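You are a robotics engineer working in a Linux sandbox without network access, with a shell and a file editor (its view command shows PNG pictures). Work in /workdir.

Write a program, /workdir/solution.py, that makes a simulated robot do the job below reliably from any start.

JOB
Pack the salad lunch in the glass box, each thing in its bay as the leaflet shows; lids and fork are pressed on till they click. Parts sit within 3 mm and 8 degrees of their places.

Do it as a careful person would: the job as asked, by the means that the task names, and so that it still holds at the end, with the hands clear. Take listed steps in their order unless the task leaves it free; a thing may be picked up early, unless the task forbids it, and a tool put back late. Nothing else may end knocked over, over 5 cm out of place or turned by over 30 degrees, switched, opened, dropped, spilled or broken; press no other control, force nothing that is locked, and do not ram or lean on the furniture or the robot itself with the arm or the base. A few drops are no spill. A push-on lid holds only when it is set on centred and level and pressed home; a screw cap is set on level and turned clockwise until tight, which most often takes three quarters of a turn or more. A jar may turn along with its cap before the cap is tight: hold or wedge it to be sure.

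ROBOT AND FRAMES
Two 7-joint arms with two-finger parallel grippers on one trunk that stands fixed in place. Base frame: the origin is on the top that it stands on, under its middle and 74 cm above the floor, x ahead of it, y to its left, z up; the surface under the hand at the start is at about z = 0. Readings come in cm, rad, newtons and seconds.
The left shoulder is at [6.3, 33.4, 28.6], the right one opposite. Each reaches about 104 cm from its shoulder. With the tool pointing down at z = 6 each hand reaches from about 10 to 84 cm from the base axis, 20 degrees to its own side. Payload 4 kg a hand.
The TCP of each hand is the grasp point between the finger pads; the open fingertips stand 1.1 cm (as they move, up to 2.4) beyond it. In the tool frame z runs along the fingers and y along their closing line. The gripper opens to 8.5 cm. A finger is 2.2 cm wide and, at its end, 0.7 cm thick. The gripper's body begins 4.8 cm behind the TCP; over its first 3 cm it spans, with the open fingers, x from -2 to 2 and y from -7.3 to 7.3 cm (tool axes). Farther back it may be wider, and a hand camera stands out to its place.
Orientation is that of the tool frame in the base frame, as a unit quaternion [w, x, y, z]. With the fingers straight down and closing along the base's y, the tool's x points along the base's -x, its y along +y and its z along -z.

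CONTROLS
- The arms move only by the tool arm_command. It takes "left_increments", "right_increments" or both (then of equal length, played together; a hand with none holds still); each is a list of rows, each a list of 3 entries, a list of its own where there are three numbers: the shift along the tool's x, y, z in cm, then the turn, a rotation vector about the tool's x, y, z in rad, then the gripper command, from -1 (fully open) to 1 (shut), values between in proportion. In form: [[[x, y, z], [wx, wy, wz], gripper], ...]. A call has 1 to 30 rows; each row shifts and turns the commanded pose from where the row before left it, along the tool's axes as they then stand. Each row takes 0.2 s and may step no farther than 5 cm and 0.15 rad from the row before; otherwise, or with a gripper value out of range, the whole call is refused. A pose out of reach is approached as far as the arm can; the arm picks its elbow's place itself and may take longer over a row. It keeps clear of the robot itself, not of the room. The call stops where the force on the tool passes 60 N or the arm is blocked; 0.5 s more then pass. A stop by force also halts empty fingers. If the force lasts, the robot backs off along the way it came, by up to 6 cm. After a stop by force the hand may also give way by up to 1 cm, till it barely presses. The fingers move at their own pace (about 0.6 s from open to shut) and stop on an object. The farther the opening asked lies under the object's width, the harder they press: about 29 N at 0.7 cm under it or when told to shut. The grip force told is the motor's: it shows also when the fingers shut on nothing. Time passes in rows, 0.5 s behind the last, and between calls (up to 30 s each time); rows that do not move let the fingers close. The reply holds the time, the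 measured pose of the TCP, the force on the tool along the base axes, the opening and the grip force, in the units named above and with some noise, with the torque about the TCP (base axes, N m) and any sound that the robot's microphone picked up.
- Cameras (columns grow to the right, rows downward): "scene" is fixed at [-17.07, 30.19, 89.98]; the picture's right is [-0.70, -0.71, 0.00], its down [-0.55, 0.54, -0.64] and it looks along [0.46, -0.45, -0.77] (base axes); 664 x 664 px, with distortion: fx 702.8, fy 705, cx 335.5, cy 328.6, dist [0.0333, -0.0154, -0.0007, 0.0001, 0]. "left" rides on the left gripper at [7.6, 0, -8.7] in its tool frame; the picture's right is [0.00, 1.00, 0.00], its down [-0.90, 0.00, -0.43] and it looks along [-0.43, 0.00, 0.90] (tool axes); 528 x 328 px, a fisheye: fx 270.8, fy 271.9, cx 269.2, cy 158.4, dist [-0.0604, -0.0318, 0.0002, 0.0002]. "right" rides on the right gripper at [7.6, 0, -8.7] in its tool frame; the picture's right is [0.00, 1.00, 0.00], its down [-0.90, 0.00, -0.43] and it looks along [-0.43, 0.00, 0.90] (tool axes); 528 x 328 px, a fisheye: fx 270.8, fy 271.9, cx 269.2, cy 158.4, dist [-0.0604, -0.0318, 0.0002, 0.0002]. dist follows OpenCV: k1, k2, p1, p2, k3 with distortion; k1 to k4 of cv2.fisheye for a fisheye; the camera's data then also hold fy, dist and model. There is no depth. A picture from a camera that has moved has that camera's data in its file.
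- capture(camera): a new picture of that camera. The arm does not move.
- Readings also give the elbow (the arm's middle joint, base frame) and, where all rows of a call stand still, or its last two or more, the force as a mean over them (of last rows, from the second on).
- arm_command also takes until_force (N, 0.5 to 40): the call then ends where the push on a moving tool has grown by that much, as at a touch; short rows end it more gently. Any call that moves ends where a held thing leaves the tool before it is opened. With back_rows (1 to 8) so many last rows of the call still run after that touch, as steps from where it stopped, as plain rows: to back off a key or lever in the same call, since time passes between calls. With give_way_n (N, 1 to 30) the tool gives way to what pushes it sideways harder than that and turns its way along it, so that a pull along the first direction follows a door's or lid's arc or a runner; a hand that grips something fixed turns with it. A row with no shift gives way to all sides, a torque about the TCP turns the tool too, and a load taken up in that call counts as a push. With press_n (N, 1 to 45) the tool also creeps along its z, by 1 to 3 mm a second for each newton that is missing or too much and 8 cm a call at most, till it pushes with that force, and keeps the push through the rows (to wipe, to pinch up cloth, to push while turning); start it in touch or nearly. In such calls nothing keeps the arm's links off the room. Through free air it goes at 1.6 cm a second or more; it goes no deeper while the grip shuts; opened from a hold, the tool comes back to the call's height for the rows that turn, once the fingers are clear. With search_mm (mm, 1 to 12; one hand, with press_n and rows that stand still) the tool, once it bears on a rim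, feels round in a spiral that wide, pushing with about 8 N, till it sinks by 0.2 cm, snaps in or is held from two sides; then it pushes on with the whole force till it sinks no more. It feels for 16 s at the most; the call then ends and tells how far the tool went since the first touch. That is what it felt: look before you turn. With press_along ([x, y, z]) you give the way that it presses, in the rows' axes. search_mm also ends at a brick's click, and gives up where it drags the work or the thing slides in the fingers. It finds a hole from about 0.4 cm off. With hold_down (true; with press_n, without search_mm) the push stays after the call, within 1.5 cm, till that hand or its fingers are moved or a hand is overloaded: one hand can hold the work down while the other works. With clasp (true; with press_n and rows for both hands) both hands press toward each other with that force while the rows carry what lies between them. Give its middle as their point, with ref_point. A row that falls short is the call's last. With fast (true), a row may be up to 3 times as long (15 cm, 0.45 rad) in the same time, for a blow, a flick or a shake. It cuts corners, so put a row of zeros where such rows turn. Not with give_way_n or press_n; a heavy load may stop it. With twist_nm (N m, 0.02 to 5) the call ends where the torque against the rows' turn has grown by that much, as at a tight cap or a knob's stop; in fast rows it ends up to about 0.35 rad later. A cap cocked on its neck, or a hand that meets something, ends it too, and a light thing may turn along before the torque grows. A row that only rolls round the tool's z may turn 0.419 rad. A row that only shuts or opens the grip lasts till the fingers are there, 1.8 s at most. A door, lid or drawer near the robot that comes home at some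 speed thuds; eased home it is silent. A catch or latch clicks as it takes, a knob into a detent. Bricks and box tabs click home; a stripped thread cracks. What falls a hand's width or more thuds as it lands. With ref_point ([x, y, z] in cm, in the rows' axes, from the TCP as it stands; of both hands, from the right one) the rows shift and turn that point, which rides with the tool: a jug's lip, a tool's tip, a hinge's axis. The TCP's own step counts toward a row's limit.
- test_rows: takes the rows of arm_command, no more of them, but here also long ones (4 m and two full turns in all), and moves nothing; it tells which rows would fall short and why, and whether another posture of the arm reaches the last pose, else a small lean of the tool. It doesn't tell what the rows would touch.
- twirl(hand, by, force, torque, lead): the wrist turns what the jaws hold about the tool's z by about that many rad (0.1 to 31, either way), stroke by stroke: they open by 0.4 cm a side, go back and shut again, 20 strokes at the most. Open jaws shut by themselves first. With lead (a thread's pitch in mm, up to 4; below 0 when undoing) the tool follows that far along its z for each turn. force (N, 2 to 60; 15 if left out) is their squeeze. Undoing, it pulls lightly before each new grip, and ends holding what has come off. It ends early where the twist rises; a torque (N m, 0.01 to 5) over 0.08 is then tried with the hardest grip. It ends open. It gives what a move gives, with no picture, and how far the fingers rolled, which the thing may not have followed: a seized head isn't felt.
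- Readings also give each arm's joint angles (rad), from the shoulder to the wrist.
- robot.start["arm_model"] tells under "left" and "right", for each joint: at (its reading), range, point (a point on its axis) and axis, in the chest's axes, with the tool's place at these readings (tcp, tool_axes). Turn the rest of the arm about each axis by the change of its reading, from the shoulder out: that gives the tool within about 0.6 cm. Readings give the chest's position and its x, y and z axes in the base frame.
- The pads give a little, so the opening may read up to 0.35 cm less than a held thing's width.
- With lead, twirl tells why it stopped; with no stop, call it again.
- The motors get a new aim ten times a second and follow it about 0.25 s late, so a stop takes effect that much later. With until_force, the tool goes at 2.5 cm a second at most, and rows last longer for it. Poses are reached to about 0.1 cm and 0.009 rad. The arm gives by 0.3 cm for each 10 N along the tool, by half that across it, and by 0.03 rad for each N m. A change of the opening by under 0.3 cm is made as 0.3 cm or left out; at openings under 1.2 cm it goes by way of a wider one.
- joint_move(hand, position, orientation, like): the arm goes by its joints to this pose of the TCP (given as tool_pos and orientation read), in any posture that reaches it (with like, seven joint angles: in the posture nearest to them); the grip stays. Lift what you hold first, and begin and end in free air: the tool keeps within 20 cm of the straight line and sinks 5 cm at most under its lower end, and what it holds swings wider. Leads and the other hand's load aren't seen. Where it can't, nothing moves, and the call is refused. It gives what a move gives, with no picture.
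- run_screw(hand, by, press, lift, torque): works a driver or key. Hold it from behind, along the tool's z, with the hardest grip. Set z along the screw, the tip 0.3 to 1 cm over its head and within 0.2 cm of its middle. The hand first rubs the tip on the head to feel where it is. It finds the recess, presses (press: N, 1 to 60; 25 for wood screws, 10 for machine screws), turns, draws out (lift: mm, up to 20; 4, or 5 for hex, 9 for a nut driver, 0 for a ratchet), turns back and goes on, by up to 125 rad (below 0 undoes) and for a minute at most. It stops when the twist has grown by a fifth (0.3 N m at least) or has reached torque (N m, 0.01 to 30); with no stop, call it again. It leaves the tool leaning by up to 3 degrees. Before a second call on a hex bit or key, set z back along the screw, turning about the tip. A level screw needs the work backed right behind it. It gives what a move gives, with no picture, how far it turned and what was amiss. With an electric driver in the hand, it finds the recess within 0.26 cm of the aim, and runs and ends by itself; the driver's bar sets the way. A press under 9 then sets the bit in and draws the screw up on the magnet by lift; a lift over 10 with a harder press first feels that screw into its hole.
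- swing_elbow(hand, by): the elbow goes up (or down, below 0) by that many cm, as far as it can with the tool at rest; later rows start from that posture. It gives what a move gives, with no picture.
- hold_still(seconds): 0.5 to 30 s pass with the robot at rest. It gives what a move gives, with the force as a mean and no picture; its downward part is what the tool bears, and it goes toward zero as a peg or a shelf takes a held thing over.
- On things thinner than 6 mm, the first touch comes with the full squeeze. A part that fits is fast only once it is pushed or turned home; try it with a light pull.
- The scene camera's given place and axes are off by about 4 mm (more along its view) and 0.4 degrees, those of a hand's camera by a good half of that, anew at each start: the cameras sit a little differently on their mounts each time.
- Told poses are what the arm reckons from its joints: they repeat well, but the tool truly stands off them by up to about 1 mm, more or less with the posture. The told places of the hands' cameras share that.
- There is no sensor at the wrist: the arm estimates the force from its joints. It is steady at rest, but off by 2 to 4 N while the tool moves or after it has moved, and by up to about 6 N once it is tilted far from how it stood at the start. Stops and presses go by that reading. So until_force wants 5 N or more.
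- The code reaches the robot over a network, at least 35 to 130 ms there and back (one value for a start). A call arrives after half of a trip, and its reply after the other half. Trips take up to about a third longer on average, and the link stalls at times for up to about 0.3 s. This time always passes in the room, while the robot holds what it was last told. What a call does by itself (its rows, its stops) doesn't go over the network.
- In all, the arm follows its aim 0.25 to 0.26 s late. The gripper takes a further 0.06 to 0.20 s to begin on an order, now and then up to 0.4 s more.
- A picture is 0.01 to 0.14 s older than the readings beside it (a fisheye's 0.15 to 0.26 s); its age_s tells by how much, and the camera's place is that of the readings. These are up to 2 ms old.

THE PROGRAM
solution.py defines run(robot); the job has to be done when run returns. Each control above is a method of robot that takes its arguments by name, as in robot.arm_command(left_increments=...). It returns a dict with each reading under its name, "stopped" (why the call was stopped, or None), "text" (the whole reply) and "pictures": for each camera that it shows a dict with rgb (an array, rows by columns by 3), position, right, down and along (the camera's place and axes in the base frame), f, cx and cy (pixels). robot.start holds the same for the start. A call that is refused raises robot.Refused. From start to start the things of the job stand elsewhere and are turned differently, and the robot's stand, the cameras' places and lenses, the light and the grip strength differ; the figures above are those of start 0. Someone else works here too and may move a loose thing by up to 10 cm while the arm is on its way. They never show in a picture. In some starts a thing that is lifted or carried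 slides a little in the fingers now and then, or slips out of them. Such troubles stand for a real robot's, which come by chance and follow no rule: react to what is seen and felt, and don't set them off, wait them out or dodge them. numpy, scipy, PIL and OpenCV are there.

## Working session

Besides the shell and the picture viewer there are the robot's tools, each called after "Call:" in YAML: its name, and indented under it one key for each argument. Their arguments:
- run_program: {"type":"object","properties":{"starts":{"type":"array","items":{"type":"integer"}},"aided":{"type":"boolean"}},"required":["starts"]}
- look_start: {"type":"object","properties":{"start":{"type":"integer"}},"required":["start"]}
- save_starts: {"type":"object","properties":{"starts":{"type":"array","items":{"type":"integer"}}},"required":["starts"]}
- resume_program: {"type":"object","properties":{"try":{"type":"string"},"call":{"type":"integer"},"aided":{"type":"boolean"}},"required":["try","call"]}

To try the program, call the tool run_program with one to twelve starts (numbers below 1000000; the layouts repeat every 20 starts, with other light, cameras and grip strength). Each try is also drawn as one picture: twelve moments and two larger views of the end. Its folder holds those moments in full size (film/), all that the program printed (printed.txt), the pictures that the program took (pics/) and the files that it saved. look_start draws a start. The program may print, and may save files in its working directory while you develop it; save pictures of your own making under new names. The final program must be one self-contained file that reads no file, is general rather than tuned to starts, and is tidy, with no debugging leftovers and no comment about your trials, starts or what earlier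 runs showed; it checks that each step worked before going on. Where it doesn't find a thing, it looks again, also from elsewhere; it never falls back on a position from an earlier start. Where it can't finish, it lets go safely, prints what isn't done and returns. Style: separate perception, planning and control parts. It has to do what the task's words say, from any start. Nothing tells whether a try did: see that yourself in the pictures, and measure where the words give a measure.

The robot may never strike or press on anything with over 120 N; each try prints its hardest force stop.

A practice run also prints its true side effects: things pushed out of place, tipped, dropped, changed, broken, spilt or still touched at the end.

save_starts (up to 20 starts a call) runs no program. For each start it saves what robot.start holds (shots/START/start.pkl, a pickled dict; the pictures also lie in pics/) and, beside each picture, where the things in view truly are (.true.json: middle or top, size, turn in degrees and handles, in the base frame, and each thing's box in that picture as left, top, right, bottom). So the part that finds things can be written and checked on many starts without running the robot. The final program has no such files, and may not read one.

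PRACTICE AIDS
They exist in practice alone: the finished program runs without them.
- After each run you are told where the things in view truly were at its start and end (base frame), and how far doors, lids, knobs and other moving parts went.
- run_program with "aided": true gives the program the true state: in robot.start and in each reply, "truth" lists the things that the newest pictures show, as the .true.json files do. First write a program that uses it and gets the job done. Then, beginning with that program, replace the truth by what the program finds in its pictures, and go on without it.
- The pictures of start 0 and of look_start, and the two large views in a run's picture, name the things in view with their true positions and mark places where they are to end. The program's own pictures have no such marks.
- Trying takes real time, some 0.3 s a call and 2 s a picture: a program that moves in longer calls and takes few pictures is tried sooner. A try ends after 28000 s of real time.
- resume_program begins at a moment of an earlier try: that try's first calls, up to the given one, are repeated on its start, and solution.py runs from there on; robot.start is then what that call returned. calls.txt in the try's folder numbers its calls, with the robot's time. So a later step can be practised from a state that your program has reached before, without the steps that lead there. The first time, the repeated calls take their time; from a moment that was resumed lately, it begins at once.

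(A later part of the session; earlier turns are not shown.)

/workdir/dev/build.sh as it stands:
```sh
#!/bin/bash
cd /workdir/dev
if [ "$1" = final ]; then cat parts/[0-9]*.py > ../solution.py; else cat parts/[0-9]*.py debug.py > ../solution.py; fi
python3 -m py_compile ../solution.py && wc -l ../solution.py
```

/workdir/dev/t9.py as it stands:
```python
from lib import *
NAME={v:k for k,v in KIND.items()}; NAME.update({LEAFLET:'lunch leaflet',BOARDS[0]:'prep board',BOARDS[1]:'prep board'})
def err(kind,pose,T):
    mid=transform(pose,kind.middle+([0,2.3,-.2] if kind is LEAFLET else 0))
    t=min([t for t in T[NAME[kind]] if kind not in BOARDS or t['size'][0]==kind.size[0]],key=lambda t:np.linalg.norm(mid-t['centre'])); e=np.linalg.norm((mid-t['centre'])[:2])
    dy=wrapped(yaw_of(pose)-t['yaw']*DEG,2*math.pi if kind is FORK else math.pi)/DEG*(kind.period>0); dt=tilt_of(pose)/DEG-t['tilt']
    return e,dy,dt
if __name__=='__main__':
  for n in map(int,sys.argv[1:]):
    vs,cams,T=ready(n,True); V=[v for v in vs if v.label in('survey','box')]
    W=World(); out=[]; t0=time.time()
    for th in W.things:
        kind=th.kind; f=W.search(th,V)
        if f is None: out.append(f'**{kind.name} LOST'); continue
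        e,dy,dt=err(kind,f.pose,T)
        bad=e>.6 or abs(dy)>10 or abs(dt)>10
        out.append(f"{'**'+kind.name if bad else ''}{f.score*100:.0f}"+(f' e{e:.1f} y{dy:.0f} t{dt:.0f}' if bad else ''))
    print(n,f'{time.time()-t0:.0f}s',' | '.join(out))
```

```bash
cd /workdir/dev; cat parts/25_world.py parts/41_paths.py parts/12_robotmodel.py
```

```text
class Thing:
    """A thing on the table, with its pose as last seen (None while it is not found)."""

    def __init__(self, kind):
        self.kind, self.pose, self.origin = kind, None, None
        self.handled = self.dropped = self.packed = self.clicked = False
        self.mistakes = []

    @property
    def middle(self):
        return transform(self.pose, self.kind.middle)

    def outside(self, x, y):
        """How far a point of the table lies outside of the thing's outline."""
        return (abs(transform(inverse(self.pose), (x, y, 0))[:2]) - self.kind.size[:2] / 2).max()

    def solids(self):
        return [solid.placed(self.pose) for solid in self.kind.solids]

    def covers(self):
        if self.kind is BOX:
            return [Cover(block(2.4, 10.4, 0, 0.15, x=x).placed(self.pose), "green") for x in (-7.6, 7.6)]
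        return [] if self.kind in BOARDS else [Cover(solid, self.kind.material) for solid in self.solids()]


class World:
    """What is known about the things on the table. They are listed in the order of their search."""

    def __init__(self):
        kinds = [LEAFLET, BOX_LID, BOX, *BOARDS[::-1], LONG_DIVIDER, SHORT_DIVIDER, SHORT_DIVIDER,
                 POT_LID, POT_LID, LETTUCE, FORK, BACON, EGG, DRESSING]
        self.things = [Thing(kind) for kind in kinds]
        self.box, self.rails = self.one(BOX), []

    def one(self, kind):
        return next(thing for thing in self.things if thing.kind is kind)

    def known(self, *without):
        return [thing for thing in self.things if thing.pose is not None and thing not in without]

    def boards(self):
        return [thing for thing in self.known() if thing.kind in BOARDS]

    def covers(self, without=None):
        robot = MAST + [block(13, 13, 0, 36, 6, *SHOULDERS[side][:2]) for side in SIDES]
        return ([Cover(solid, None) for solid in robot]
                + [cover for thing in self.known(without) for cover in thing.covers()])

    def solids(self, *without):
        """All that stands up from the table and the boards."""
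        return [solid for thing in self.known(*without) if thing.kind not in BOARDS
                for solid in thing.solids()] + self.rails

    def floors(self):
        """The table and the boards; these are taken a little larger than they are."""
        return TABLE + [block(*(board.kind.size[:2] + 0.5), 0, BOARD_TOP, 1.2).placed(board.pose)
                        for board in self.boards()]

    def floor_at(self, x, y):
        return BOARD_TOP if any(board.outside(x, y) < 0 for board in self.boards()) else 0.0

    def supports(self, kind, x, y):
        """The heights on which a thing at this place may rest."""
        if kind in FIXTURES:
            return [0.0]
        if self.box.pose is not None and self.box.outside(x, y) < 0:
            return HEIGHTS_IN_BOX[kind]
        boards = [board.outside(x, y) for board in self.boards()]
        nearest, margin = min(boards) if len(boards) == len(BOARDS) else 0.0, kind.size[0] / 2 + 1
        return [0.0] * int(nearest > -margin) + [BOARD_TOP] * int(nearest < margin)

    def put(self, thing, pose):
        """Note a thing's pose. The box keeps the ends that it was given, and takes its contents along."""
        if thing is self.box and thing.pose is not None:
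            if pose[:3, 0] @ thing.pose[:3, 0] < 0:
                pose = pose @ level(0, 0, 0, math.pi)
            for packed in (other for other in self.known() if other.packed):
                packed.pose = pose @ inverse(thing.pose) @ packed.pose
        thing.pose = pose

    def search(self, thing, views, count=5):
        """Find a thing anywhere in the views, but not where it was mistaken before."""
        kind, covers, best, best_merit = thing.kind, self.covers(thing), None, 0.0
        if thing is self.box:
            covers = [cover for other in self.known(thing) if not other.packed for cover in other.covers()]
        if kind in BOARDS:
            covers += [Cover(other.solids()[0], "board") for other in self.boards() if other is not thing]
        places = candidates(kind, views, covers, count + len(thing.mistakes))
        if kind in DIVIDERS and thing.dropped:
            places = candidates(kind, views, covers, 3, lying=True) + places
        for x, y, yaw in places:
            if any(math.dist((x, y), mistake[:2]) < 2 for mistake in thing.mistakes):
                continue
            found = settle(kind, x, y, yaw, self.supports(kind, x, y), views, covers)
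            found = end_to_end(kind, found, best_views(views, transform(found.pose, kind.middle), 4), covers)
            merit = found.score * min(share_in_sight(kind, found.pose, views, covers) + 0.15, 1)
            if found.score > GOOD_FIT and merit > best_merit:
                best, best_merit = found, merit
            if best_merit > 0.65:
                break
        if best:
            self.put(thing, best.pose)
        return best is not None

    def measure(self, thing, views):
        """Measure a thing near its last place. Every view has to agree with the result.

        A thing that the hand has just set down is most likely as it was left.
        """
        kind, covers, (x, y, _) = thing.kind, self.covers(thing), thing.middle
        found = settle(kind, x, y, yaw_of(thing.pose), self.supports(kind, x, y), views, covers)
        if thing.handled:
            as_left = fit(kind, thing.pose, views, covers, RESTING, (5, 3, 2, 2))
            found = as_left if as_left.score > max(found.score - 0.1, GOOD_FIT) else found
        found = end_to_end(kind, found, views, covers)
        checks = [fit(kind, found.pose, [view], covers, STILL, (2,)) for view in views]
        if found.score < GOOD_FIT or any(each.count > WELL_SEEN and each.score < POOR_FIT for each in checks):
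            return False
        self.put(thing, right_way_round(kind, found.pose, views))
        return True

    def follow(self, thing, views):
        """Correct a thing's pose a little if the views show it well. False if it has gone."""
        views = [view for view in best_views(views, thing.middle, 3) if math.dist(view.eye, thing.middle) < 38]
        if not views:
            return True
        covers = covers_near(self.covers(thing), thing.kind, thing.pose, views)
        found = fit(thing.kind, thing.pose, views, covers, STILL * (2, 2, 1, 1, 1, 2), (5, 3, 2))
        if found.count > WELL_SEEN and found.score > GOOD_FIT:
            self.put(thing, found.pose)
        return found.count < WELL_SEEN or found.score > POOR_FIT


# =============================================================================================
# Planning: ways through the air
# =============================================================================================

HANDY = 56.0
CLUTTER = [block(64, 130, 0, 7, x=28)]
LEAFLET_ZONE = [block(30, 100, 0, top, x=x) for top, x in ((10, 56), (19, 61), (28, 66))]
DETOURS = np.array([(0, 0, 6), (0, 0, 14), (0, 0, 24), (-8, 0, 6), (8, 0, 6)])
JOINT_WEIGHTS = np.array([1, 1.5, 0.7, 1, 0.5, 0.5, 0.25])


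def reach_to(side, point):
    return math.dist(point[:2], SHOULDERS[side][:2])


def postures(side, tool):
    """The postures that reach a tool pose, the easiest first."""
    found = (solve_posture(side, tool, swivel) for swivel in SWIVELS)
    return sorted((posture for posture in found if posture), key=lambda posture: posture.strain)


def arm_solids(side, joints):
    """An arm as an obstacle for the other one."""
    tool, posture = posture_at(side, joints)
    middles = np.vstack([arm_balls(side, posture)[1::2], transform(tool, [(0, 0, -20), (0, 0, -8)])])
    return [Solid(frame(middle), (12, 12, 12), 6) for middle in middles]


def hand_gap(tool, solids):
    return gap(transform(tool, HAND_BALLS[:, :3]), HAND_BALLS[:, 3], solids)


def arm_gap(side, posture, solids):
    return gap(arm_balls(side, posture)[3:], ARM_RADIUS, solids)


def clearances(side, joints, fingers, solids):
    """How far arm, hand and the given points of the tool frame are from each of the solids."""
    tool, posture = posture_at(side, joints)
    arm = arm_balls(side, posture)[3:]
    points = np.vstack([transform(tool, fingers), transform(tool, HAND_BALLS[:, :3]), arm])
    radii = np.r_[np.zeros(len(fingers)), HAND_BALLS[:, 3], np.full(len(arm), ARM_RADIUS)]
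    return np.array([(solid.distance(points) - radii).min() for solid in solids])


def swings_clear(side, start, end, fingers, solids, margins):
    """Whether a move by the joints from one posture to another keeps the margins from the solids."""
    steps = max(3, int(abs(end - start).max() / 0.12))
    return all((clearances(side, start + share * (end - start), fingers, solids) > margins).all()
               for share in np.linspace(0, 1, steps + 1)[1:-1])


@functools.lru_cache(maxsize=None)
def hubs(side):
    """Postures with the fingers down, spread over the arm's room."""
    spots = ((32, 48), (34, 14), (20, 12), (14, 18), (4, 18), (34, -10))
    tools = [frame((x, y * OUTWARD[side], z), tool_axes(yaw * DEG * OUTWARD[side]))
             for x, y in spots for z in (22, 36) for yaw in (180, 90, -90)]
    return [posture for tool in tools for posture in postures(side, tool)[:1]]


def pieces(side, start, end):
    """The stops of a move by the joints, so many that the tool goes nearly straight between them."""
    middle = (start + end) / 2
    first, halfway, last = (posture_at(side, joints)[0][:3, 3] for joints in (start, middle, end))
    if math.dist(halfway, (first + last) / 2) < 12 and halfway[2] > min(first[2], last[2]) - 3.5:
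        return [Stop(*posture_at(side, end))]
    return pieces(side, start, middle) + pieces(side, middle, end)


def route(side, start, stop, fingers, solids):
    """The stops of a clear way from the joint angles at the start to a last stop, or None.

    The shortest way over hubs and poses near its ends is sought, leaving out legs that prove blocked.
    """
    nodes, clear = [start, stop.posture.joints], set()
    margins = np.minimum(SWING_MARGIN, np.min([clearances(side, each, fingers, solids) for each in nodes], 0) - 0.3)
    if swings_clear(side, *nodes, fingers, solids, margins):
        return pieces(side, *nodes)[:-1] + [stop]
    detours = [posture for tool in (posture_at(side, start)[0], stop.tool) for shift in DETOURS
               for posture in postures(side, shifted(tool, shift))[:3]]
    nodes += [posture.joints for posture in detours + hubs(side)
              if (clearances(side, posture.joints, fingers, solids) > margins).all()]
    lengths = cdist(nodes * JOINT_WEIGHTS, nodes * JOINT_WEIGHTS) + 0.3
    for _ in range(600):
        distances, following = dijkstra(lengths, indices=1, return_predecessors=True)
        if math.isinf(distances[0]):
            break
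        legs = [(0, following[0])]
        while legs[-1][1] != 1:
            legs.append((legs[-1][1], following[legs[-1][1]]))
        for a, b in (leg for leg in legs if leg not in clear):
            if not swings_clear(side, nodes[a], nodes[b], fingers, solids, margins):
                lengths[a, b] = lengths[b, a] = math.inf
                break
            clear.add((a, b))
        else:
            return [each for a, b in legs for each in pieces(side, nodes[a], nodes[b])][:-1] + [stop]
    return None


def viewing_pose(target, azimuth, slant, distance):
    """The tool pose at which the hand's camera sees the target in the clear part of its picture."""
    axes = tool_axes(azimuth, slant - 17 * DEG)
    camera = target - distance * tool_axes(azimuth, slant)[:, 2]
    return frame(camera - axes @ CAMERA_MOUNT[:3, 3], axes)


def viewpoints(side, target, distance, slants, fingers, solids):
    """For each azimuth from which the hand can look at the target, a stop from which it does."""
    found = {}
    for azimuth, slant in itertools.product(np.arange(-180, 180, 20) * DEG, slants):
        tool = viewing_pose(target, azimuth, slant * DEG, distance)
        for posture in [] if azimuth in found else postures(side, tool)[:2]:
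            if azimuth not in found and posture.strain < 0.8 and clearances(
                    side, posture.joints, fingers, solids).min() > SWING_MARGIN + 0.3:
                found[azimuth] = Stop(tool, posture)
    return found


def next_azimuth(stops, used, joints):
    """The viewpoint that adds most to those used so far, without a needless swing of the arm."""
    def cost(azimuth):
        apart = min((abs(wrapped(azimuth - other)) for other in used), default=math.pi)
        posture = stops[azimuth].posture
        return posture.strain + 0.15 * abs(posture.joints - joints).max() + 3 * max(0, 1.6 - apart)
    return min(stops, key=cost)


def easy_stop(side, tool):
    return Stop(tool, postures(side, tool)[0])


def parking_stop(side):
    return easy_stop(side, frame((16, 63 * OUTWARD[side], 30), tool_axes(-110 * DEG * OUTWARD[side])))


def survey_stop(side, x, y, height):
    """A stop at which the camera looks down from above a point."""
    axes = tool_axes(math.pi, -12 * DEG)
    return easy_stop(side, frame((x, y, height) - axes @ CAMERA_MOUNT[:3, 3], axes))

# =============================================================================================
# The robot's shape and reach
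# =============================================================================================

SIDES = ("left", "right")
OUTWARD = {"left": 1, "right": -1}
OTHER_SIDE = {"left": "right", "right": "left"}
SHOULDERS = {side: np.array([6.0, 33.0 * sign, 28.6]) for side, sign in OUTWARD.items()}
UPPER_ARM, FOREARM, WRIST_TO_TCP = 42.1, 31.4, 30.95
WRIST_REACH = (24.9, 72.7)
JOINT_LIMITS = np.array([2.9, 2.1, 2.9, 2.53, 2.9, 1.97, 2.9])
SWIVELS = (0.0, 0.35, -0.35, 0.7, -0.7)
FULLY_OPEN = 8.5
ARM_RADIUS = 5.0
SWING_MARGIN = 2.0
CAMERA_MOUNT = frame((7.56, 0, -8.73), about_y(-25.45 * DEG) @ about_z(math.pi / 2))

TABLE = [block(400, 400, -20, 0)]
MAST = [block(5, 5, 0, 110, 2.5), block(10, 10, 0, 7, 5), block(20, 8, 6, 11, 2, x=-1)]
COLUMNS = {side: block(9.6, 9.6, 0, 33, 4.8, *SHOULDERS[side][:2]) for side in SIDES}

Posture = namedtuple("Posture", "joints elbow wrist strain")
Stop = namedtuple("Stop", "tool posture")


def joint_signs(side):
    sign = OUTWARD[side]
    return np.array([-sign, 1, sign, 1, sign, 1, sign])


def solve_posture(side, tool, swivel):
    """The joint angles for a tool pose, with the elbow swivelled from straight up, or None."""
    shoulder, wrist = SHOULDERS[side], tool[:3, 3] - WRIST_TO_TCP * tool[:3, 2]
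    span = np.linalg.norm(wrist - shoulder)
    if not WRIST_REACH[0] <= span <= WRIST_REACH[1]:
        return None
    line = (wrist - shoulder) / span
    along = (UPPER_ARM ** 2 - FOREARM ** 2 + span ** 2) / (2 * span)
    upward = unit(UP - line[2] * line)
    outward = math.cos(swivel) * upward + math.sin(swivel) * np.cross(line, upward)
    elbow = shoulder + along * line + math.sqrt(UPPER_ARM ** 2 - along ** 2) * outward
    upper = (elbow - shoulder) / UPPER_ARM
    ahead = math.copysign(1, upper[:2] @ line[:2])
    angles = [math.atan2(ahead * upper[1], ahead * upper[0]), ahead * math.acos(min(upper[2], 1))]
    axes = about_z(angles[0]) @ about_y(angles[1])
    for link in (wrist - elbow, tool[:3, 2]):
        x, y, z = axes.T @ link
        angles += [math.atan2(y, x), math.atan2(math.hypot(x, y), z)]
        axes = axes @ about_z(angles[-2]) @ about_y(angles[-1])
    x, y, _ = -axes.T @ tool[:3, 0]
    joints = np.array(angles + [math.atan2(y, x)]) * joint_signs(side)
    if (abs(joints) > JOINT_LIMITS).any() or joints[5] < 0.25:
        return None
    strain = (abs(swivel) + 2 * max(abs(joints[6]) - 2.5, 0) + 0.2 * max(span - 70.5, 0)
              + 0.2 * max(26.5 - span, 0) + max(0.5 - joints[5], 0))
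    return Posture(joints, elbow, wrist, strain)


def posture_at(side, joints):
    """The tool pose and the posture for joint angles."""
    angles = joints * joint_signs(side)
    axes, points = np.eye(3), [SHOULDERS[side]]
    for index, length in enumerate((UPPER_ARM, FOREARM, WRIST_TO_TCP)):
        axes = axes @ about_z(angles[2 * index]) @ about_y(angles[2 * index + 1])
        points.append(points[-1] + length * axes[:, 2])
    tool = frame(points[3], axes @ about_z(angles[6] + math.pi))
    return tool, Posture(joints, points[1], points[2], 0.0)


def arm_balls(side, posture):
    share = np.linspace(0, 1, 9)[:, None]
    upper = SHOULDERS[side] + share * (posture.elbow - SHOULDERS[side])
    return np.vstack([upper, posture.elbow + share * (posture.wrist - posture.elbow)])


def tip_reach(opening):
    """How far the fingertips stand beyond the TCP."""
    return math.sqrt(5.75 ** 2 - (opening / 2 - 0.57) ** 2) - 3.3


@functools.lru_cache(maxsize=256)
def finger_points(opening):
    """Points on the surface of both fingers, in the tool frame."""
    sections = [(0.0, 1.1, 0.7), (0.5, 1.1, 0.95), (1.0, 1.1, 1.25), (1.7, 1.1, 1.3),
                (2.4, 1.1, 1.3), (3.1, 1.1, 1.3), (3.8, 1.3, 1.4), (4.4, 1.9, 2.6), (5.1, 2.0, 3.05)]
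    tip = tip_reach(opening)
    return np.array([(x * half, side * (opening / 2 + y * thick), tip - back)
                     for back, half, thick in sections for side in (-1, 1)
                     for x in (-1, -0.5, 0, 0.5, 1) for y in np.linspace(0, 1, 3 if thick < 2 else 6)])


def gripper_parts(opening):
    """Convex parts of the gripper that its own camera sees, as points in the tool frame."""
    fingers, tip = finger_points(opening), tip_reach(opening)
    parts = [np.array([(x, y, z) for x in (-2, 2) for y in (-3.5, 3.5) for z in (-6.1, -7)])]
    for side in (-1, 1):
        finger = fingers[fingers[:, 1] * side > 0]
        pad, knuckle = finger[finger[:, 2] > tip - 4], finger[finger[:, 2] < tip - 3.5]
        links = [(x, side * y, -6.2) for x in (-2, 2) for y in (1.0, 7.0)]
        parts += [pad, np.vstack([knuckle, links])]
    return parts


def hand_balls():
    """Balls (x, y, z, radius) that cover the hand behind its fingers, in the tool frame."""
    balls = [(0, y, -5.8, 1.9) for y in (-5.2, -3, 3, 5.2)] + [(0, y, -8, 2.2) for y in (-4.5, 4.5)]
    balls += [(0, 0, z, 3.9) for z in (-10, -13)] + [(0, 0, z, 4.6) for z in range(-17, -32, -4)]
    balls += [(8.4, 0, -10.4, 3.2), (5, 0, -12.5, 2.2)] + [(5.5, y, -16, 2.6) for y in (-3, 0, 3)]
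    return np.array(balls, float)


HAND_BALLS = hand_balls()
```

```bash
cd /workdir/dev; cat parts/20_views.py parts/22_fit.py parts/23_search.py
```

```text
# =============================================================================================
# Perception: pictures and colours
# =============================================================================================

DARK_LEVEL = 5

# How much a pixel looks like each material. The measures are logarithms of colour ratios, taken
# against the table top: green to red, green to blue, and a hue that shadows leave unchanged.
MATERIALS = {
    "green": lambda gr, gb, hue: ramp(hue, 0.24, 0.48) * ramp(gr, 0.10, 0.22),
    "leaf": lambda gr, gb, hue: ramp(gb + 0.5 * gr, 0.2, 0.65) * ramp(gr, -0.06, 0.04),
    "board": lambda gr, gb, hue: ramp(hue, 0.06, 0.17),
    "yolk": lambda gr, gb, hue: ramp(gb, 0.25, 0.8) * ramp(-gr, -0.02, 0.08) * ramp(hue, -0.08, 0.06),
    "red": lambda gr, gb, hue: ramp(-hue, 0.04, 0.22),
    "pale": lambda gr, gb, hue: ramp(-abs(hue - 0.02), -0.17, -0.08),
    "glass": lambda gr, gb, hue: np.ones_like(hue),
}


class Camera:
    """What has been learnt about a hand's camera: how it sits on its mount and what white is."""

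    def __init__(self):
        self.offset = np.zeros(6)
        self.white = np.ones(3, np.float32)

    def balance(self, views):
        """Take the bare table top, which fills most of these views, as white."""
        x, y = np.meshgrid(np.arange(4, 50.0), np.arange(-55, 56.0))
        table = np.stack([x, y, 0 * x], -1).reshape(-1, 3)
        colours = np.vstack([view.sample(view.smooth, view.project(table[view.shows(table)])[None])[0]
                             for view in views]) + DARK_LEVEL
        colours = colours[(colours.max(1) < 250) & (colours.min(1) > 40)]
        ratios = np.log(colours / colours[:, 1:2])
        typical = np.median(ratios, 0)
        for width in (0.12, 0.08, 0.05):
            typical = np.median(ratios[abs(ratios - typical).max(1) < width], 0)
        self.white = np.exp(typical).astype(np.float32)


class View:
    """One picture of a hand's fisheye camera."""

    def __init__(self, picture, camera, tool, opening, covers=()):
        self.covers = list(covers)
        self.rgb, self.camera, self.tool, self.opening = picture["rgb"], camera, tool, opening
        u, _, vt = np.linalg.svd(np.array([picture[axis] for axis in ("right", "down", "along")]).T)
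        self.told = frame(picture["position"], u @ vt)
        self.focal = np.array([picture["f"], picture["fy"]])
        self.centre = np.array([picture["cx"], picture["cy"]]) - 0.5
        self.lens = np.r_[np.asarray(picture["dist"])[3::-1], 1.0]
        self.smooth = cv2.GaussianBlur(self.rgb.astype(np.float32), (0, 0), 0.7)
        self.layers = {}
        self.clear = self.clear_of_hand()

    @property
    def pose(self):
        return nudged(self.told, self.camera.offset)

    @property
    def eye(self):
        return self.pose[:3, 3]

    def project(self, points):
        """The pixels of points in the base frame."""
        pose = self.pose
        local = (points - pose[:3, 3]) @ pose[:3, :3]
        radius = np.hypot(local[..., 0], local[..., 1]) + 1e-9
        angle = np.minimum(np.arctan2(radius, local[..., 2]), 1.25)
        bent = angle * np.polyval(self.lens, angle ** 2)
        return local[..., :2] * (bent / radius)[..., None] * self.focal + self.centre

    def clear_of_hand(self):
        """The pixels that the lens covers and the gripper leaves free."""
        rows, columns = self.rgb.shape[:2]
        mask = np.zeros((rows, columns), np.uint8)
        cv2.circle(mask, np.rint(self.centre).astype(int), int(0.88 * self.focal[0]), 1, -1)
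        mask[:3], mask[-3:] = 0, 0
        for part in gripper_parts(self.opening):
            outline = cv2.convexHull(np.rint(self.project(transform(self.tool, part))).astype(np.int32))
            cv2.fillConvexPoly(mask, outline, 0)
            cv2.polylines(mask, [outline], True, 0, 5)
        return mask

    @staticmethod
    def sample(image, pixels):
        pixels = pixels.astype(np.float32)
        return cv2.remap(image, pixels[..., 0], pixels[..., 1], cv2.INTER_LINEAR,
                         borderMode=cv2.BORDER_REPLICATE)

    def shows(self, points):
        """Which points fall on clear pixels."""
        pixels = np.rint(self.project(points)).astype(int)
        rows, columns = self.clear.shape
        return self.clear[pixels[..., 1].clip(0, rows - 1), pixels[..., 0].clip(0, columns - 1)] > 0

    def hue_at(self, points):
        colour = self.sample(self.smooth, self.project(points)[None])[0].mean(0)
        red, green, blue = (colour + DARK_LEVEL) / self.camera.white
        return math.log(green / red) + 0.38 * math.log(green / blue)

    def layer(self, material):
        """Per pixel: brightness, two colour differences, and the likeness to a material."""
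        if material not in self.layers:
            red, green, blue = cv2.split((self.smooth + DARK_LEVEL) / self.camera.white)
            gr, gb = (cv2.GaussianBlur(np.log(green / other), (0, 0), 0.6) for other in (red, blue))
            likeness = MATERIALS[material](gr, gb, gr + 0.38 * gb)
            self.layers[material] = cv2.merge([(red + 2 * green + blue) / 4, 2 * (green - red),
                                               0.8 * (green - blue), likeness.astype(np.float32)])
        return self.layers[material]


# =============================================================================================
# Perception: fitting a thing's outline to the edges in pictures
# =============================================================================================

PROFILE_STEP = 0.5
Edges = namedtuple("Edges", "points slopes offsets strengths")
Fit = namedtuple("Fit", "pose score count")
Cover = namedtuple("Cover", "solid material")


def outline(patch, pose, view):
    """Points round a patch as a view sees it, each with its pixel and the outward direction there."""
    camera, corners = view.pose, transform(pose, patch.corners)
    local = (corners - camera[:3, 3]) @ camera[:3, :3]
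    turned_away = patch.facing and patch.facing * unit(camera[:3, 3] - corners[0]) @ pose[:3, 2] < 0.2
    if turned_away or local[:, 2].min() < 1:
        return None
    order = cv2.convexHull((local[:, :2] / local[:, 2:]).astype(np.float32), returnPoints=False)[:, 0]
    ring = corners[np.append(order, order[0])]
    lengths = np.linalg.norm(np.diff(view.project(ring), axis=0), axis=1)
    shares = np.r_[0, np.cumsum(lengths ** 0.8)]
    count = int(np.clip(lengths.sum() / 3.5, 16, 100))
    at = np.interp((np.arange(count) + 0.5) / count * shares[-1], shares, np.arange(len(ring)))
    index = at.astype(int)
    along = ring[index + 1] - ring[index]
    points = ring[index] + (at - index)[:, None] * along
    pixels, *moved = view.project(points + 0.01 * np.vstack([np.zeros(3), np.eye(3)])[:, None])
    jacobian = (np.stack(moved, -1) - pixels[..., None]) / 0.01
    tangents = unit(np.einsum("nij,nj->ni", jacobian, unit(along)))
    normals = np.c_[tangents[:, 1], -tangents[:, 0]]
    return points, pixels, normals, np.einsum("ni,nij->nj", normals, jacobian)


def find_edges(patch, pose, view, covers, reach):
    """For the points in sight on a patch's outline, the best edge within so many pixels."""
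    found = outline(patch, pose, view)
    if found is None:
        return None
    visible, eye = view.shows(found[0]), view.eye
    for cover in covers + view.covers:
        visible &= ~cover.solid.hides(eye, found[0], behind=cover.material == patch.material)
    if not visible.any():
        return None
    points, pixels, normals, slopes = (values[visible] for values in found)
    steps = np.arange(-reach - 2, reach + 2.1, PROFILE_STEP)
    profiles = view.sample(view.layer(patch.material), pixels[:, None] + steps[:, None] * normals[:, None])
    change = np.linalg.norm(profiles[:, 5:-3, :3] - profiles[:, 3:-5, :3], axis=-1)
    contrast = change / (profiles[:, :, 0].mean(1, keepdims=True) + 10)
    inside, outside = profiles[:, :-8, 3], profiles[:, 8:, 3]
    if patch.material in ("pale", "glass"):
        gate = inside
    else:
        gate = ramp(np.maximum(inside, profiles[:, 2:-6, 3]) - outside, 0.08, 0.4)
    steps, rows = steps[4:-4], np.arange(len(points))
    peaks = (change[:, 1:-1] >= change[:, :-2]) & (change[:, 1:-1] >= change[:, 2:])
    strength = (ramp(contrast, 0.012, 0.05) * gate)[:, 1:-1] * peaks
    merit = strength * np.sqrt(contrast[:, 1:-1]) * np.exp(-0.7 * (steps[1:-1] / reach) ** 2)
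    best = merit.argmax(1)
    before, peak, after = (change[rows, best + k] for k in range(3))
    fine = np.clip(0.5 * (before - after) / (before - 2 * peak + after - 1e-9), -1, 1)
    return Edges(points, slopes, steps[best + 1] + fine * PROFILE_STEP, strength[rows, best])


def edges_of(patches, pose, view, covers, reach):
    found = [find_edges(patch, pose, view, covers, reach) for patch in patches]
    return [edges for edges in found if edges is not None]


def sensitivity(edges, pivot):
    """How many pixels each edge point moves for a small shift and turn in the pivot's axes."""
    turning = np.cross(edges.points - pivot[:3, 3], edges.slopes)
    return np.hstack([edges.slopes @ pivot[:3, :3], turning @ pivot[:3, :3]])


def robust_step(matrix, offsets, strengths, so_far, spread, reach):
    """The step that best meets the edges, ignoring stray ones, while the sum keeps near the spread."""
    prior, step = np.diag((0.6 / np.asarray(spread)) ** 2), np.zeros(len(so_far))
    for scale in np.array([4.0, 2.0, 1.0, 1.0]) * max(0.5, reach / 5):
        weighted = matrix.T * (strengths / (1 + ((matrix @ step - offsets) / scale) ** 2))
        step = np.linalg.solve(weighted @ matrix + prior, weighted @ offsets - prior @ so_far)
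    return step


def covers_near(covers, kind, pose, views):
    """The covers that lie near a line of sight to a thing."""
    middle, radius = transform(pose, kind.middle), np.linalg.norm(kind.size) / 2 + 4
    sight = np.vstack([middle + np.arange(-9, 40, 3)[:, None] * unit(view.eye - middle) for view in views])
    return [cover for cover in covers if cover.solid.distance(sight).min() < radius]


def fit(kind, pose, views, covers, spread, reaches=(7, 5, 3, 2, 2), pivot=None):
    """Move a thing onto its edges. The spread tells how far it may go along the pivot's axes."""
    pivot = frame(transform(pose, kind.middle)) if pivot is None else pivot
    relative, total = inverse(pivot) @ pose, np.zeros(6)
    for reach in reaches:
        found = [edges for view in views for edges in edges_of(kind.patches_at(pose), pose, view, covers, reach)]
        if not found:
            return Fit(pose, 0.0, 0)
        edges = Edges(*map(np.concatenate, zip(*found)))
        matrix = sensitivity(edges, frame(transform(pivot, total[:3]), pivot[:3, :3]))
        step = robust_step(matrix, edges.offsets, edges.strengths, total, spread, reach)
        total += step
        pose = nudged(pivot, total) @ relative
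    met = edges.strengths * np.exp(-((matrix @ step - edges.offsets) / 1.1) ** 2)
    return Fit(pose, float(met.sum() / (len(met) + 12)), len(met))


def calibrate(camera, box_pose, views, covers):
    """Find how a camera sits on its mount from views all round the box. Returns the box's fit."""
    pivot, total = box_pose, np.zeros(12)
    spread = np.r_[2, 2, 1e-3, 1e-4, 1e-4, 0.1, [0.25] * 3, [0.004] * 3]
    for reach in (9, 7, 5, 3, 2, 2):
        box_pose, camera.offset = nudged(pivot, total[:6]), total[6:].copy()
        found = [(edges, view) for view in views for edges in edges_of(BOX.patches, box_pose, view, covers, reach)]
        matrix = np.vstack([np.hstack([sensitivity(edges, box_pose), -sensitivity(edges, view.pose)])
                            for edges, view in found])
        edges = Edges(*map(np.concatenate, zip(*(edges for edges, _ in found))))
        total += robust_step(matrix, edges.offsets, edges.strengths, total, spread, reach)
    camera.offset = total[6:].copy()
    return fit(BOX, nudged(pivot, total[:6]), views, covers, spread[:6], (2,))


# =============================================================================================
# Perception: finding things
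# =============================================================================================

CELL = 0.5
CELLS = np.stack(np.meshgrid(np.arange(-8, 62, CELL), np.arange(-66, 66, CELL), 0.0, indexing="ij"), -1)[:, :, 0]
IN_REACH = (np.linalg.norm(CELLS, axis=-1) < 72) & (abs(CELLS[..., 1]) < 58) & (CELLS[..., 0] > -5)
POT_DISC = cv2.getStructuringElement(cv2.MORPH_ELLIPSE, (13, 13))
GOOD_FIT, POOR_FIT, WELL_SEEN = 0.42, 0.25, 30
STILL = np.array([0.15, 0.15, 1e-3, 1e-4, 1e-4, 0.015])
RESTING = np.array([3, 3, 1e-3, 1e-4, 1e-4, 0.5])
FALLEN = np.array([3, 3, 0.05, 1e-4, 1e-4, 0.5])
LOOSE = np.array([3, 3, 1.0, 0.35, 0.35, 0.5])


def marks_on_cells(view, material, cells):
    """How much each cell looks like a material. Pale things are small, bright or creamy spots."""
    layer = view.sample(view.layer(material), view.project(cells))
    if material != "pale":
        return layer[..., 3]
    brightness = np.log(layer[..., 0])
    creaminess = cv2.GaussianBlur(layer[..., 2] / layer[..., 0], (0, 0), 1)
    brighter, creamier = (cv2.morphologyEx(each, cv2.MORPH_TOPHAT, POT_DISC) for each in (brightness, creaminess))
    return layer[..., 3] * np.maximum(ramp(brighter, 0.05, 0.2), ramp(creamier, 0.03, 0.1))


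def evidence(material, height, views, covers):
    """Per cell of the table: how much it looks like the material, and how well it has been seen."""
    cells, total, weight = CELLS + UP * height, np.zeros(CELLS.shape[:2]), np.zeros(CELLS.shape[:2])
    for view in views:
        steepness = unit(view.eye - cells)[..., 2]
        seen = view.shows(cells) & (steepness > 0.55)
        for cover in covers + view.covers:
            seen[seen] = ~cover.solid.hides(view.eye, cells[seen], behind=True)
        weight += seen * steepness ** 6
        total += seen * steepness ** 6 * marks_on_cells(view, material, cells)
    return total / (weight + 1e-6), np.minimum(weight / 0.1, 1)


def stencil(marks, yaw):
    """A thing's marks as seen from above, and the band round them, both on cells."""
    radius = int(max(abs(mark[:, :2]).max() for mark in marks) * 1.45 / CELL) + 7
    inside = np.zeros((2 * radius + 1,) * 2, np.uint8)
    for mark in marks:
        cells = (mark @ about_z(yaw).T)[:, 1::-1] / CELL + radius
        cv2.fillConvexPoly(inside, cv2.convexHull(np.rint(cells * 16).astype(np.int32)), 1, shift=4)
    distance = cv2.distanceTransform(1 - inside, cv2.DIST_L2, 5) * CELL
    band = (distance > 1.2) & (distance < 2.6)
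    return inside / inside.sum(), band / band.sum()


def candidates(kind, views, covers, count, lying=False):
    """The places (x, y, yaw) at which the views look most like a thing of this kind."""
    marks = [patch.corners for patch in kind.patches if patch.material == kind.material]
    height = np.vstack(marks)[:, 2].mean() + (0 if kind in FIXTURES else 0.6)
    if lying:
        marks, height = [(kind.hull - kind.middle) @ kind.falls[0].T], 1.5
    likeness, seen = evidence(kind.material, height, views, covers)
    yaws = np.arange(0, kind.period, min(1.0 / kind.size[0], 0.3)) if kind.period else [0.0]
    if kind is LEAFLET:
        yaws = [yaw for yaw in yaws if math.sin(yaw) < -0.8]
    scores = np.array([cv2.filter2D(seen * (likeness - 0.2), -1, inside) - 1.2 * cv2.filter2D(seen * likeness, -1, band)
                       for inside, band in (stencil(marks, yaw) for yaw in yaws)])
    best, found = scores.max(0) * IN_REACH, []
    while len(found) < count and best.max() > 0.02:
        cell = np.unravel_index(best.argmax(), best.shape)
        found.append((*CELLS[cell][:2], yaws[scores[:, cell[0], cell[1]].argmax()]))
        best[np.linalg.norm(CELLS - CELLS[cell], axis=-1) < 3] = 0
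    return found


def best_views(views, point, count):
    """The nearest and steepest of the views that show a point."""
    showing = [view for view in views if view.shows(point)]
    return sorted(showing, key=lambda view: np.linalg.norm(view.eye - point) / unit(view.eye - point)[2] ** 2)[:count]


def unexplained(view, material, covers):
    """Per pixel: 1 where it shows the material, -1 where not, and 0 where something known is."""
    free = view.clear.copy()
    for cover in covers:
        corners = cover.solid.corners()
        if ((corners - view.eye) @ view.pose[:3, 2]).min() > 1:
            cv2.fillConvexPoly(free, cv2.convexHull(np.rint(view.project(corners)).astype(np.int32)), 0)
    return cv2.GaussianBlur((2 * view.layer(material)[..., 3] - 1) * free, (0, 0), 1.5)


def tumbled_poses(kind, x, y, floor, views, covers, count=6):
    """Poses, at any slant, in which a flat thing fills a patch of its colour. Found by hill climbing."""
    across = 1 + int(kind.size[2] > kind.size[1])
    spans, rng = np.eye(3)[[0, across]] * kind.size / 2, np.random.default_rng(0)
    grid = np.array(list(itertools.product(np.linspace(-1, 1, 7), (-1, 0, 1))))
    rim = np.array([(a, b) for a in np.linspace(-0.9, 0.9, 5) for b in (-1, 1)]
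                   + [(a, b) for a in (-1, 1) for b in (-0.7, 0, 0.7)])
    halves = kind.size[[0, across]] / 2
    points = np.vstack([grid * (1 - 0.35 / halves), rim * (1 + (abs(rim) == 1) * 0.7 / halves)]) @ spans
    weights = np.r_[np.full(len(grid), 1 / len(grid)), np.full(len(rim), -0.7 / len(rim))]
    maps = [unexplained(view, kind.material, covers) for view in views]

    def merits(places, turns):
        placed = places[:, None] + points @ turns.as_matrix().transpose(0, 2, 1)
        sunk = np.maximum(floor - 0.2 - placed[:, :len(grid), 2].min(1), 0)
        return sum(view.sample(each, view.project(placed)) @ weights for view, each in zip(views, maps)) / len(views) - sunk

    number, kept, brood = 4000, 48, 16
    places = (x, y, floor) + rng.uniform((-3, -3, 0), (3, 3, 2 + kind.size[0] / 4), (number, 3))
    rolls = rng.uniform(-math.pi / 2, math.pi / 2, number) if across == 2 else rng.normal(0, 0.25, number)
    turns = Rotation.from_euler("xyz", np.c_[rolls, rng.normal(0, 0.25, number), rng.uniform(0, math.pi, number)])
    best = np.argsort(-merits(places, turns))[:kept]
    for stride in np.geomspace(0.9, 0.15, 12):
        steps = rng.normal(0, stride, (kept * brood, 6)) * (np.arange(kept * brood) % brood > 0)[:, None]
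        best = np.repeat(best, brood)
        places, turns = places[best] + steps[:, :3], turns[best] * Rotation.from_rotvec(steps[:, 3:] / (3, halves[0], halves[0]))
        scores = merits(places, turns)
        best = np.arange(kept) * brood + scores.reshape(kept, brood).argmax(1)
    return [frame(places[index], turns[index].as_matrix()) @ frame(-kind.middle)
            for index in best[np.argsort(-scores[best])][:count]]


def settle(kind, x, y, yaw, supports, views, covers):
    """The best fit near a place, out of all the ways in which the thing may lie there."""
    views = best_views(views, np.array([x, y, 2.0]), 4)
    if not views:
        return Fit(level(x, y, 0, yaw), 0.0, 0)
    covers = covers_near(covers, kind, level(x, y, 0), views)

    def best(starts, spread):
        spread = spread * (1, 1, 1, 0.02 if kind is FORK else 1, 1, 1)
        for keep in (3, 1):
            fits = [fit(kind, pose, views, covers, spread,
                        pivot=frame(transform(pose, kind.middle), about_z(yaw_of(pose)))) for pose in starts]
            fits.sort(key=lambda found: -found.score)
            starts = [found.pose for found in fits[:keep]]
        return fits[0]

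    flat = best([kind.resting(x, y, z, about_z(yaw + turn)) for z in supports for turn in kind.turns], RESTING)
    if kind in FIXTURES:
        return flat
    options, floor, large = [(flat, 0.0)], min(supports), kind.size[0] > 8
    if flat.score < 0.85:
        if large:
            starts = tumbled_poses(kind, x, y, floor, views, covers) if flat.score < 0.65 else []
        else:
            leans = [rotation((0.35, 0.7)[way % 2] * about_z(way * 36 * DEG)[:, 0]) for way in range(10)]
            starts = [kind.resting(x, y, floor, lean @ about_z(yaw + turn)) for lean in leans for turn in kind.turns[:4]]
        tilted = best([flat.pose, *starts], LOOSE)
        tilted = best([tilted.pose @ level(0, 0, 0, turn) for turn in kind.turns], LOOSE)
        marked = len(supports) > 1 and tilt_of(tilted.pose) * kind.size[0] > 0.65
        options.append((tilted, -0.04 if marked or has_fallen(tilted.pose) else -0.15))
        if large:
            (x, y, _), yaw = transform(tilted.pose, kind.middle), yaw_of(tilted.pose)
    if flat.score < 0.7 and kind.falls:
        starts = [kind.resting(x, y, z, about_z(yaw + turn * DEG) @ fall) for fall in kind.falls
                  for z in supports for turn in range(0, 1 if large else 360, 30)]
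        fallen = best(starts, FALLEN)
        options.append((fallen, 0.0 if large else -0.05))
        if not large and fallen.score > POOR_FIT:
            options.append((best([fallen.pose], LOOSE), -0.2))

    def merit(option):
        sunk = transform(option[0].pose, kind.hull)[:, 2].min() < floor - 0.35
        return option[0].score + (-0.3 if sunk else option[1])

    return max(options, key=merit)[0]


def end_to_end(kind, found, views, covers):
    """The sides of a slender thing hardly tell where it ends, so it is tried at steps along them."""
    if kind.size[0] < 6 * kind.size[1]:
        return found
    starts = [found.pose @ level(shift, 0, 0) for shift in (-1.8, -0.9, 0.9, 1.8)]
    others = [fit(kind, pose, views, covers, RESTING * (1, 1, 1, 1, 1, 0.1)) for pose in starts]
    return max([found] + others, key=lambda each: each.score)


def taper(pose, view):
    """By how much the radius of a lying pot grows with each cm along its axis, going by its sides."""
    middle, axis = transform(pose, BACON.middle), pose[:3, 2]
    across = unit(np.cross(axis, view.eye - middle))
    along, slopes = np.linspace(-1.3, 1.3, 27), np.linspace(-0.2, 0.2, 21)
    radii = np.arange(1.65, 2.45, 0.035)[:, None] + slopes[:, None, None] * along
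    found = []
    for side in (-1, 1):
        pixels = view.project(middle + along[:, None] * axis + side * radii[..., None] * across)
        lines = np.array([view.sample(view.layer("glass"), each).mean(1)[:, :3] for each in pixels])
        found.append(slopes[((lines[:, 2:] - lines[:, :-2]) ** 2).sum((1, 2)).argmax()])
    return np.mean(found)


def mottle(view, points):
    """How much the brightness varies along rows of points, as a share of itself."""
    brightness = view.sample(view.layer("glass"), view.project(points))[..., 0]
    return float(np.median(brightness.std(1) / brightness.mean(1)))


def rib_at_bottom(pose, views):
    """The long divider's rib starts at its top edge and stops short of the other one."""
    votes = []
    for view in views:
        facing = unit(view.eye - transform(pose, LONG_DIVIDER.middle)) @ pose[:3, 1]
        top, bottom = (mottle(view, transform(pose, [[(x, math.copysign(0.3, facing), z) for x in np.linspace(-1, 1, 25)]
                                                     for z in heights])) for heights in ((3.9, 4.1, 4.3), (0.5, 0.7, 0.9)))
        votes.append(facing ** 2 * (bottom - top))
    return sum(votes) > 0


def hollow_on_top(pose, views):
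    """The top of a pot lid is plain; its underside shows a rim."""
    spokes = np.stack([oval_outline(width, width, 1.1, steps=24) for width in np.linspace(2.6, 4.3, 12)], 1)
    return np.mean([mottle(view, transform(pose, spokes)) for view in views]) > 0.06


def right_way_round(kind, pose, views):
    """Settle what the outline leaves open about how a thing lies."""
    views = [view for view in views if view.shows(transform(pose, kind.middle))]
    flipped = kind.turned(pose, about_x(math.pi))
    if kind is LETTUCE:
        rim, core = (transform(pose, oval_outline(2.6, 0.8, 3.8, steps=12) + (0, y, 0)) for y in (1.2, -1.0))
        if sum(view.hue_at(rim) - view.hue_at(core) for view in views) < 0:
            return pose @ level(0, 0, 0, math.pi)
    if kind in POTS and has_fallen(pose) and sum(np.clip(taper(pose, view), -0.06, 0.06) for view in views) < 0:
        middle = transform(pose, kind.middle)
        return fit(kind, frame(middle) @ level(0, 0, 0, math.pi) @ frame(-middle) @ pose, views, [], FALLEN).pose
    if kind is SHORT_DIVIDER and pose[2, 2] < 0:
        return flipped
    if kind is LONG_DIVIDER and tilt_of(pose) > 8 * DEG and rib_at_bottom(pose, views):
        return flipped
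    if kind is POT_LID and hollow_on_top(pose, views):
        return flipped
    return pose


def share_in_sight(kind, pose, views, covers):
    """How much of a thing's outline is not hidden behind others."""
    views = best_views(views, transform(pose, kind.middle), 4)
    seen, whole = (fit(kind, pose, views, each, STILL, (2,)).count for each in (covers, []))
    return seen / max(whole, 1)


def centred(kind, held, planned):
    """How a thing sits in the tool frame once the pads have squared it up between them."""
    middle = transform(held, kind.middle)
    pitch = rotation_vector(held[:3, :3] @ planned[:3, :3].T)[1]
    axes = about_y(pitch) @ planned[:3, :3]
    return frame(middle * (1, 0, 1) - axes @ kind.middle, axes)
```

```bash
cd /workdir/dev; cat debug.py inject.py; ./build.sh; cat t11.py | head -60; cat par.sh
```

```text
# ---- development hooks (never part of the final program) ----
import pickle, time, traceback, sys, zlib
np.set_printoptions(precision=2, suppress=True, linewidth=200)
DBG = dict(truth=[], n=0, job=None, t=0.0)
TNAME = {BOX: 'glass lunch box', LONG_DIVIDER: 'long divider', SHORT_DIVIDER: 'short divider', LETTUCE: 'lettuce chunk', EGG: 'boiled egg half',
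         DRESSING: 'dressing pot', BACON: 'bacon pot', POT_LID: 'pot lid', BOX_LID: 'lunch box lid', FORK: 'travel fork'}
LOG = open('log.txt', 'w'); _print = print
def say(*a): _print(f"#{DBG['calls']}", *a, flush=True, file=LOG)
def print(*a):
    say('>>', *a)
    if 'Trying' not in a[0]: _print(*a)
def vs_truth(kind, pose):
    ts = [t for t in DBG['truth'] if t['name'] == TNAME.get(kind)]
    if not ts or pose is None: return ''
    mid = transform(pose, kind.middle); t = min(ts, key=lambda t: np.linalg.norm(mid - t['centre']))
    dy = wrapped(yaw_of(pose) - t['yaw'] * DEG, 2 * math.pi if kind in (FORK, EGG, LETTUCE) else math.pi) / DEG * (kind.period > 0)
    return f"err {mid - t['centre']} y{dy:.0f} t{tilt_of(pose) / DEG:.0f}/{t['tilt']}"
class Spy:
    def __init__(s, robot): s.r = robot; s.start = robot.start; s.Refused = robot.Refused; DBG['calls'] = 0
    def __getattr__(s, name):
        def f(**kw):
            DBG['calls'] += 1
            rep = getattr(s.r, name)(**kw)
            DBG['t'] = rep.get('time', DBG['t'])
            if name == 'capture': DBG['truth'] = rep.get('truth') or []; DBG['pic'] = rep['pictures'][kw['camera']]
            for l in rep['text'].split('\n'):
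                if l.startswith('heard') or (l.startswith('stopped') and 'as much as was asked' not in l) or 'out of reach' in l: say('  !', name, l[:130])
            return rep
        return f
def hook(owner, name, after):
    old = owner[name] if isinstance(owner, dict) else getattr(owner, name)
    def new(*a, **k):
        t0 = time.process_time(); r = old(*a, **k); DBG['dt'] = time.process_time() - t0
        after(r, *a, **k); return r
    if isinstance(owner, dict): owner[name] = new
    else: setattr(owner, name, new)
def _look(view, hand):
    DBG['n'] += 1; view.n = DBG['n']; w = DBG['job'].world
    pic = dict(DBG['pic']); pic['rgb'] = cv2.imencode('.png', pic['rgb'])[1]
    pickle.dump(dict(pic=pic, side=hand.side, tool=view.tool, opening=view.opening, joints=hand.joints, truth=DBG['truth'], offset=hand.camera.offset, white=hand.camera.white,
                     things=[(t.pose, t.packed) for t in w.things], held=hand.held if hand.thing else None, holding=w.things.index(hand.thing) if hand.thing else None,
                     caller=[f.name for f in traceback.extract_stack()[-5:-2]]), open(f"v{view.n:03d}.pkl", 'wb'))
hook(Hand, 'look', _look)
ids = lambda views: [v.n for v in views]
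hook(World, 'search', lambda r, w, t, views, *a: (not r or DBG.get('ready') or (DBG['truth'] and 0)) and say('search', t.kind.name, r, ids(views)[-3:], t.middle if r else '', vs_truth(t.kind, t.pose)))
hook(Job, 'get_ready', lambda r, j: (DBG.update(ready=1), say('ready', [h.camera.offset.round(3) for h in j.hands.values()])))
hook(globals(), 'settle', lambda r, *a: DBG.update(score=(round(r.score, 2), r.count)))
hook(globals(), 'fit', lambda r, *a, **k: DBG.update(fit=(round(r.score, 2), r.count), fitpose=r.pose))
hook(World, 'measure', lambda r, w, t, views: say('measure', t.kind.name, r, ids(views), DBG['score'], t.middle, vs_truth(t.kind, t.pose)))
def _follow(r, w, t, views):
    if not r or (t.kind in (BOX, BOX_LID) and len(views) == 1 and DBG['job'].active.thing): say('  follow', t.kind.name, r, ids(views), DBG['fit'], vs_truth(t.kind, t.pose))
hook(World, 'follow', _follow)
def _move(m, p, goals, costs):
    if m is None: say('plan', p.kind.name, None, f"{DBG['dt']:.1f}s")
    elif max(costs.values()) > .3: say('plan', p.kind.name, m.side, 'HANDOVER' * bool(m.meeting), f'w{m.grasp.width:.1f}', 'final' if any(m.goal is g for g in goals) else f'stage {m.goal[:3,3]} t{tilt_of(m.goal)/DEG:.0f}', f"cost {m.grasp.cost:.1f}+{m.pick.cost:.1f}+{m.drop.cost:.1f} lean {math.acos(-m.pick.tool[2,2])/DEG:.0f}/{math.acos(min(1,-m.drop.tool[2,2]))/DEG:.0f} open {m.pick.opening:.1f}/{m.drop.opening:.1f} {DBG['dt']:.1f}s")
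hook(Planner, 'next_move', _move)
hook(Hand, 'close_on', lambda r, h, w, g: 0 and 1 or say('  grip', r, h.opening, h.squeeze, 'last look', DBG['n'], DBG['fit'], vs_truth(DBG['thing'].kind, DBG['thing'].pose)))
hook(Hand, 'slide', lambda r, h, t, *a: r or say('    touch', h.pose[:3, 3] - t[:3, 3], f'z {h.pose[2,3]:.2f}'))
hook(Hand, 'press_down', lambda r, h, f, t: say('  press', r, h.pose[:3, 3]))
_pick = Job.pick
def pick(job, hand, thing, move):
    DBG['thing'] = thing; return _pick(job, hand, thing, move)
Job.pick = pick
_let = Job.let_go
def let_go(job, hand, opening):
    t = hand.thing; say('  let go', 'off', transform(hand.pose @ hand.held, t.kind.middle) - t.middle, hand.opening, hand.squeeze); return _let(job, hand, opening)
Job.let_go = let_go
_lower = Job.lower
def lower(job, hand, goal, site, final):
    held = hand.held; r = _lower(job, hand, goal, site, final)
    if not r: say('  lower blocked at', (hand.pose @ held)[:3, 3] - goal[:3, 3])
    return r
Job.lower = lower
def run(robot):
    job = DBG['job'] = Job(Spy(robot))
    try: job.run()
    except Exception: traceback.print_exc(file=sys.stdout); traceback.print_exc(file=LOG)
    say('pictures', DBG['n'], 'cpu', round(time.process_time()))
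# practice only: let things fall on the way, to exercise the recovery
_set_down = Job.set_down
RNG = []
def set_down(job, hand, move, goals, place):
    thing = hand.thing
    if not RNG: RNG.append(np.random.default_rng(int(job.hands['left'].robot.start['left_tool_pos'][0] * 100) + SEED))
    rng = RNG[0]
    if place and not thing.dropped and not thing.clicked and rng.random() < DROP(thing.kind) and math.dist(thing.origin[:2, 3], move.goal[:2, 3]) > 3:
        d = (move.drop.high.tool[:3, 3] - hand.aim[:3, 3]) * (1, 1, 0); d *= rng.uniform(.1, 1.0) ** 1.5; n = max(1, int(np.linalg.norm(d) / 3.2) + 1)
        step = (d / n @ hand.aim[:3, :3]).tolist(); op = float(np.clip(1 - 2 * (hand.width + 1.3) / 8.5, -1, 1)); grip = hand.grip
        hand.play([[step, [0, 0, 0], grip]] * max(n - 2, 0) + [[step, [0, 0, 0], op]] * min(n + 1, 3)); hand.aim = hand.pose
        hand.play([[[0, 0, 0], [0, 0, 0], op]] * 2); hand.play(hand.still_rows(2)); say('INJECTED drop of', thing.kind.name, hand.pose[:3, 3])
        raise Trouble('it slipped out')
    return _set_down(job, hand, move, goals, place)
Job.set_down = set_down
2110 ../solution.py
from t9 import *
rng=np.random.default_rng(0)
for n in map(int,sys.argv[1:]):
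    vs,cams,T=ready(n,True); W=World(); used=[]
    for th in W.things:
        ts=[t for t in T[NAME[th.kind]] if not any(t is u for u in used) and (th.kind not in BOARDS or t['size'][0]==th.kind.size[0])]
        t=ts[0]; used.append(t); th.t=t; th.pose=tpose(t)@frame((0,-2.3*(th.kind is LEAFLET),0))
        if th.kind in BOARDS: th.pose[2,3]=0
    out=[]
    for name in list(KIND)[1:]:
        V=[v for v in vs if v.label==name]
        for k in range(0,len(V),2):
            pair=V[k:k+2]; th=min([q for q in W.things if q.kind is KIND[name]],key=lambda q:sum(np.linalg.norm(v.project(q.middle)-[269,118]) for v in pair))
            t=th.t; th.pose=shifted(th.pose,np.r_[rng.normal(0,.25,2),0])@level(0,0,0,rng.normal(0,.05)+math.pi*rng.integers(2))
            if not W.measure(th,pair): out.append(f'**{name} FAILED'); continue
            d=th.middle-t['centre']; per=2*math.pi if th.kind in(FORK,EGG,LETTUCE) else math.pi
            dy=wrapped(yaw_of(th.pose)-t['yaw']*DEG,per)/DEG*(th.kind.period>0); dt=tilt_of(th.pose)/DEG-t['tilt']
            if t['tilt']>0 or abs(d).max()>.22 or abs(dy)>2.5 or abs(dt)>2: out.append(f"{name}[t{t['tilt']}] {d.round(1)} y{dy:.0f} t{dt:.0f}"+(f' ax{th.pose[1,2]:.1f}' if t['tilt']>60 else ''))
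            if t['tilt']>0:
                for q in W.things:
                    if q is not th and q.t['tilt']==0 and not W.follow(q,pair): out.append(f'**gone {q.kind.name}')
    print(n,' | '.join(out))
#!/bin/bash
export OMP_NUM_THREADS=1
(python3 $1 0 1 2 3 4 5 6 7 8 9 > /tmp/o1 2>&1 &  python3 $1 10 11 12 13 14 15 16 17 18 19 > /tmp/o2 2>&1; wait); cat /tmp/o1 /tmp/o2
```

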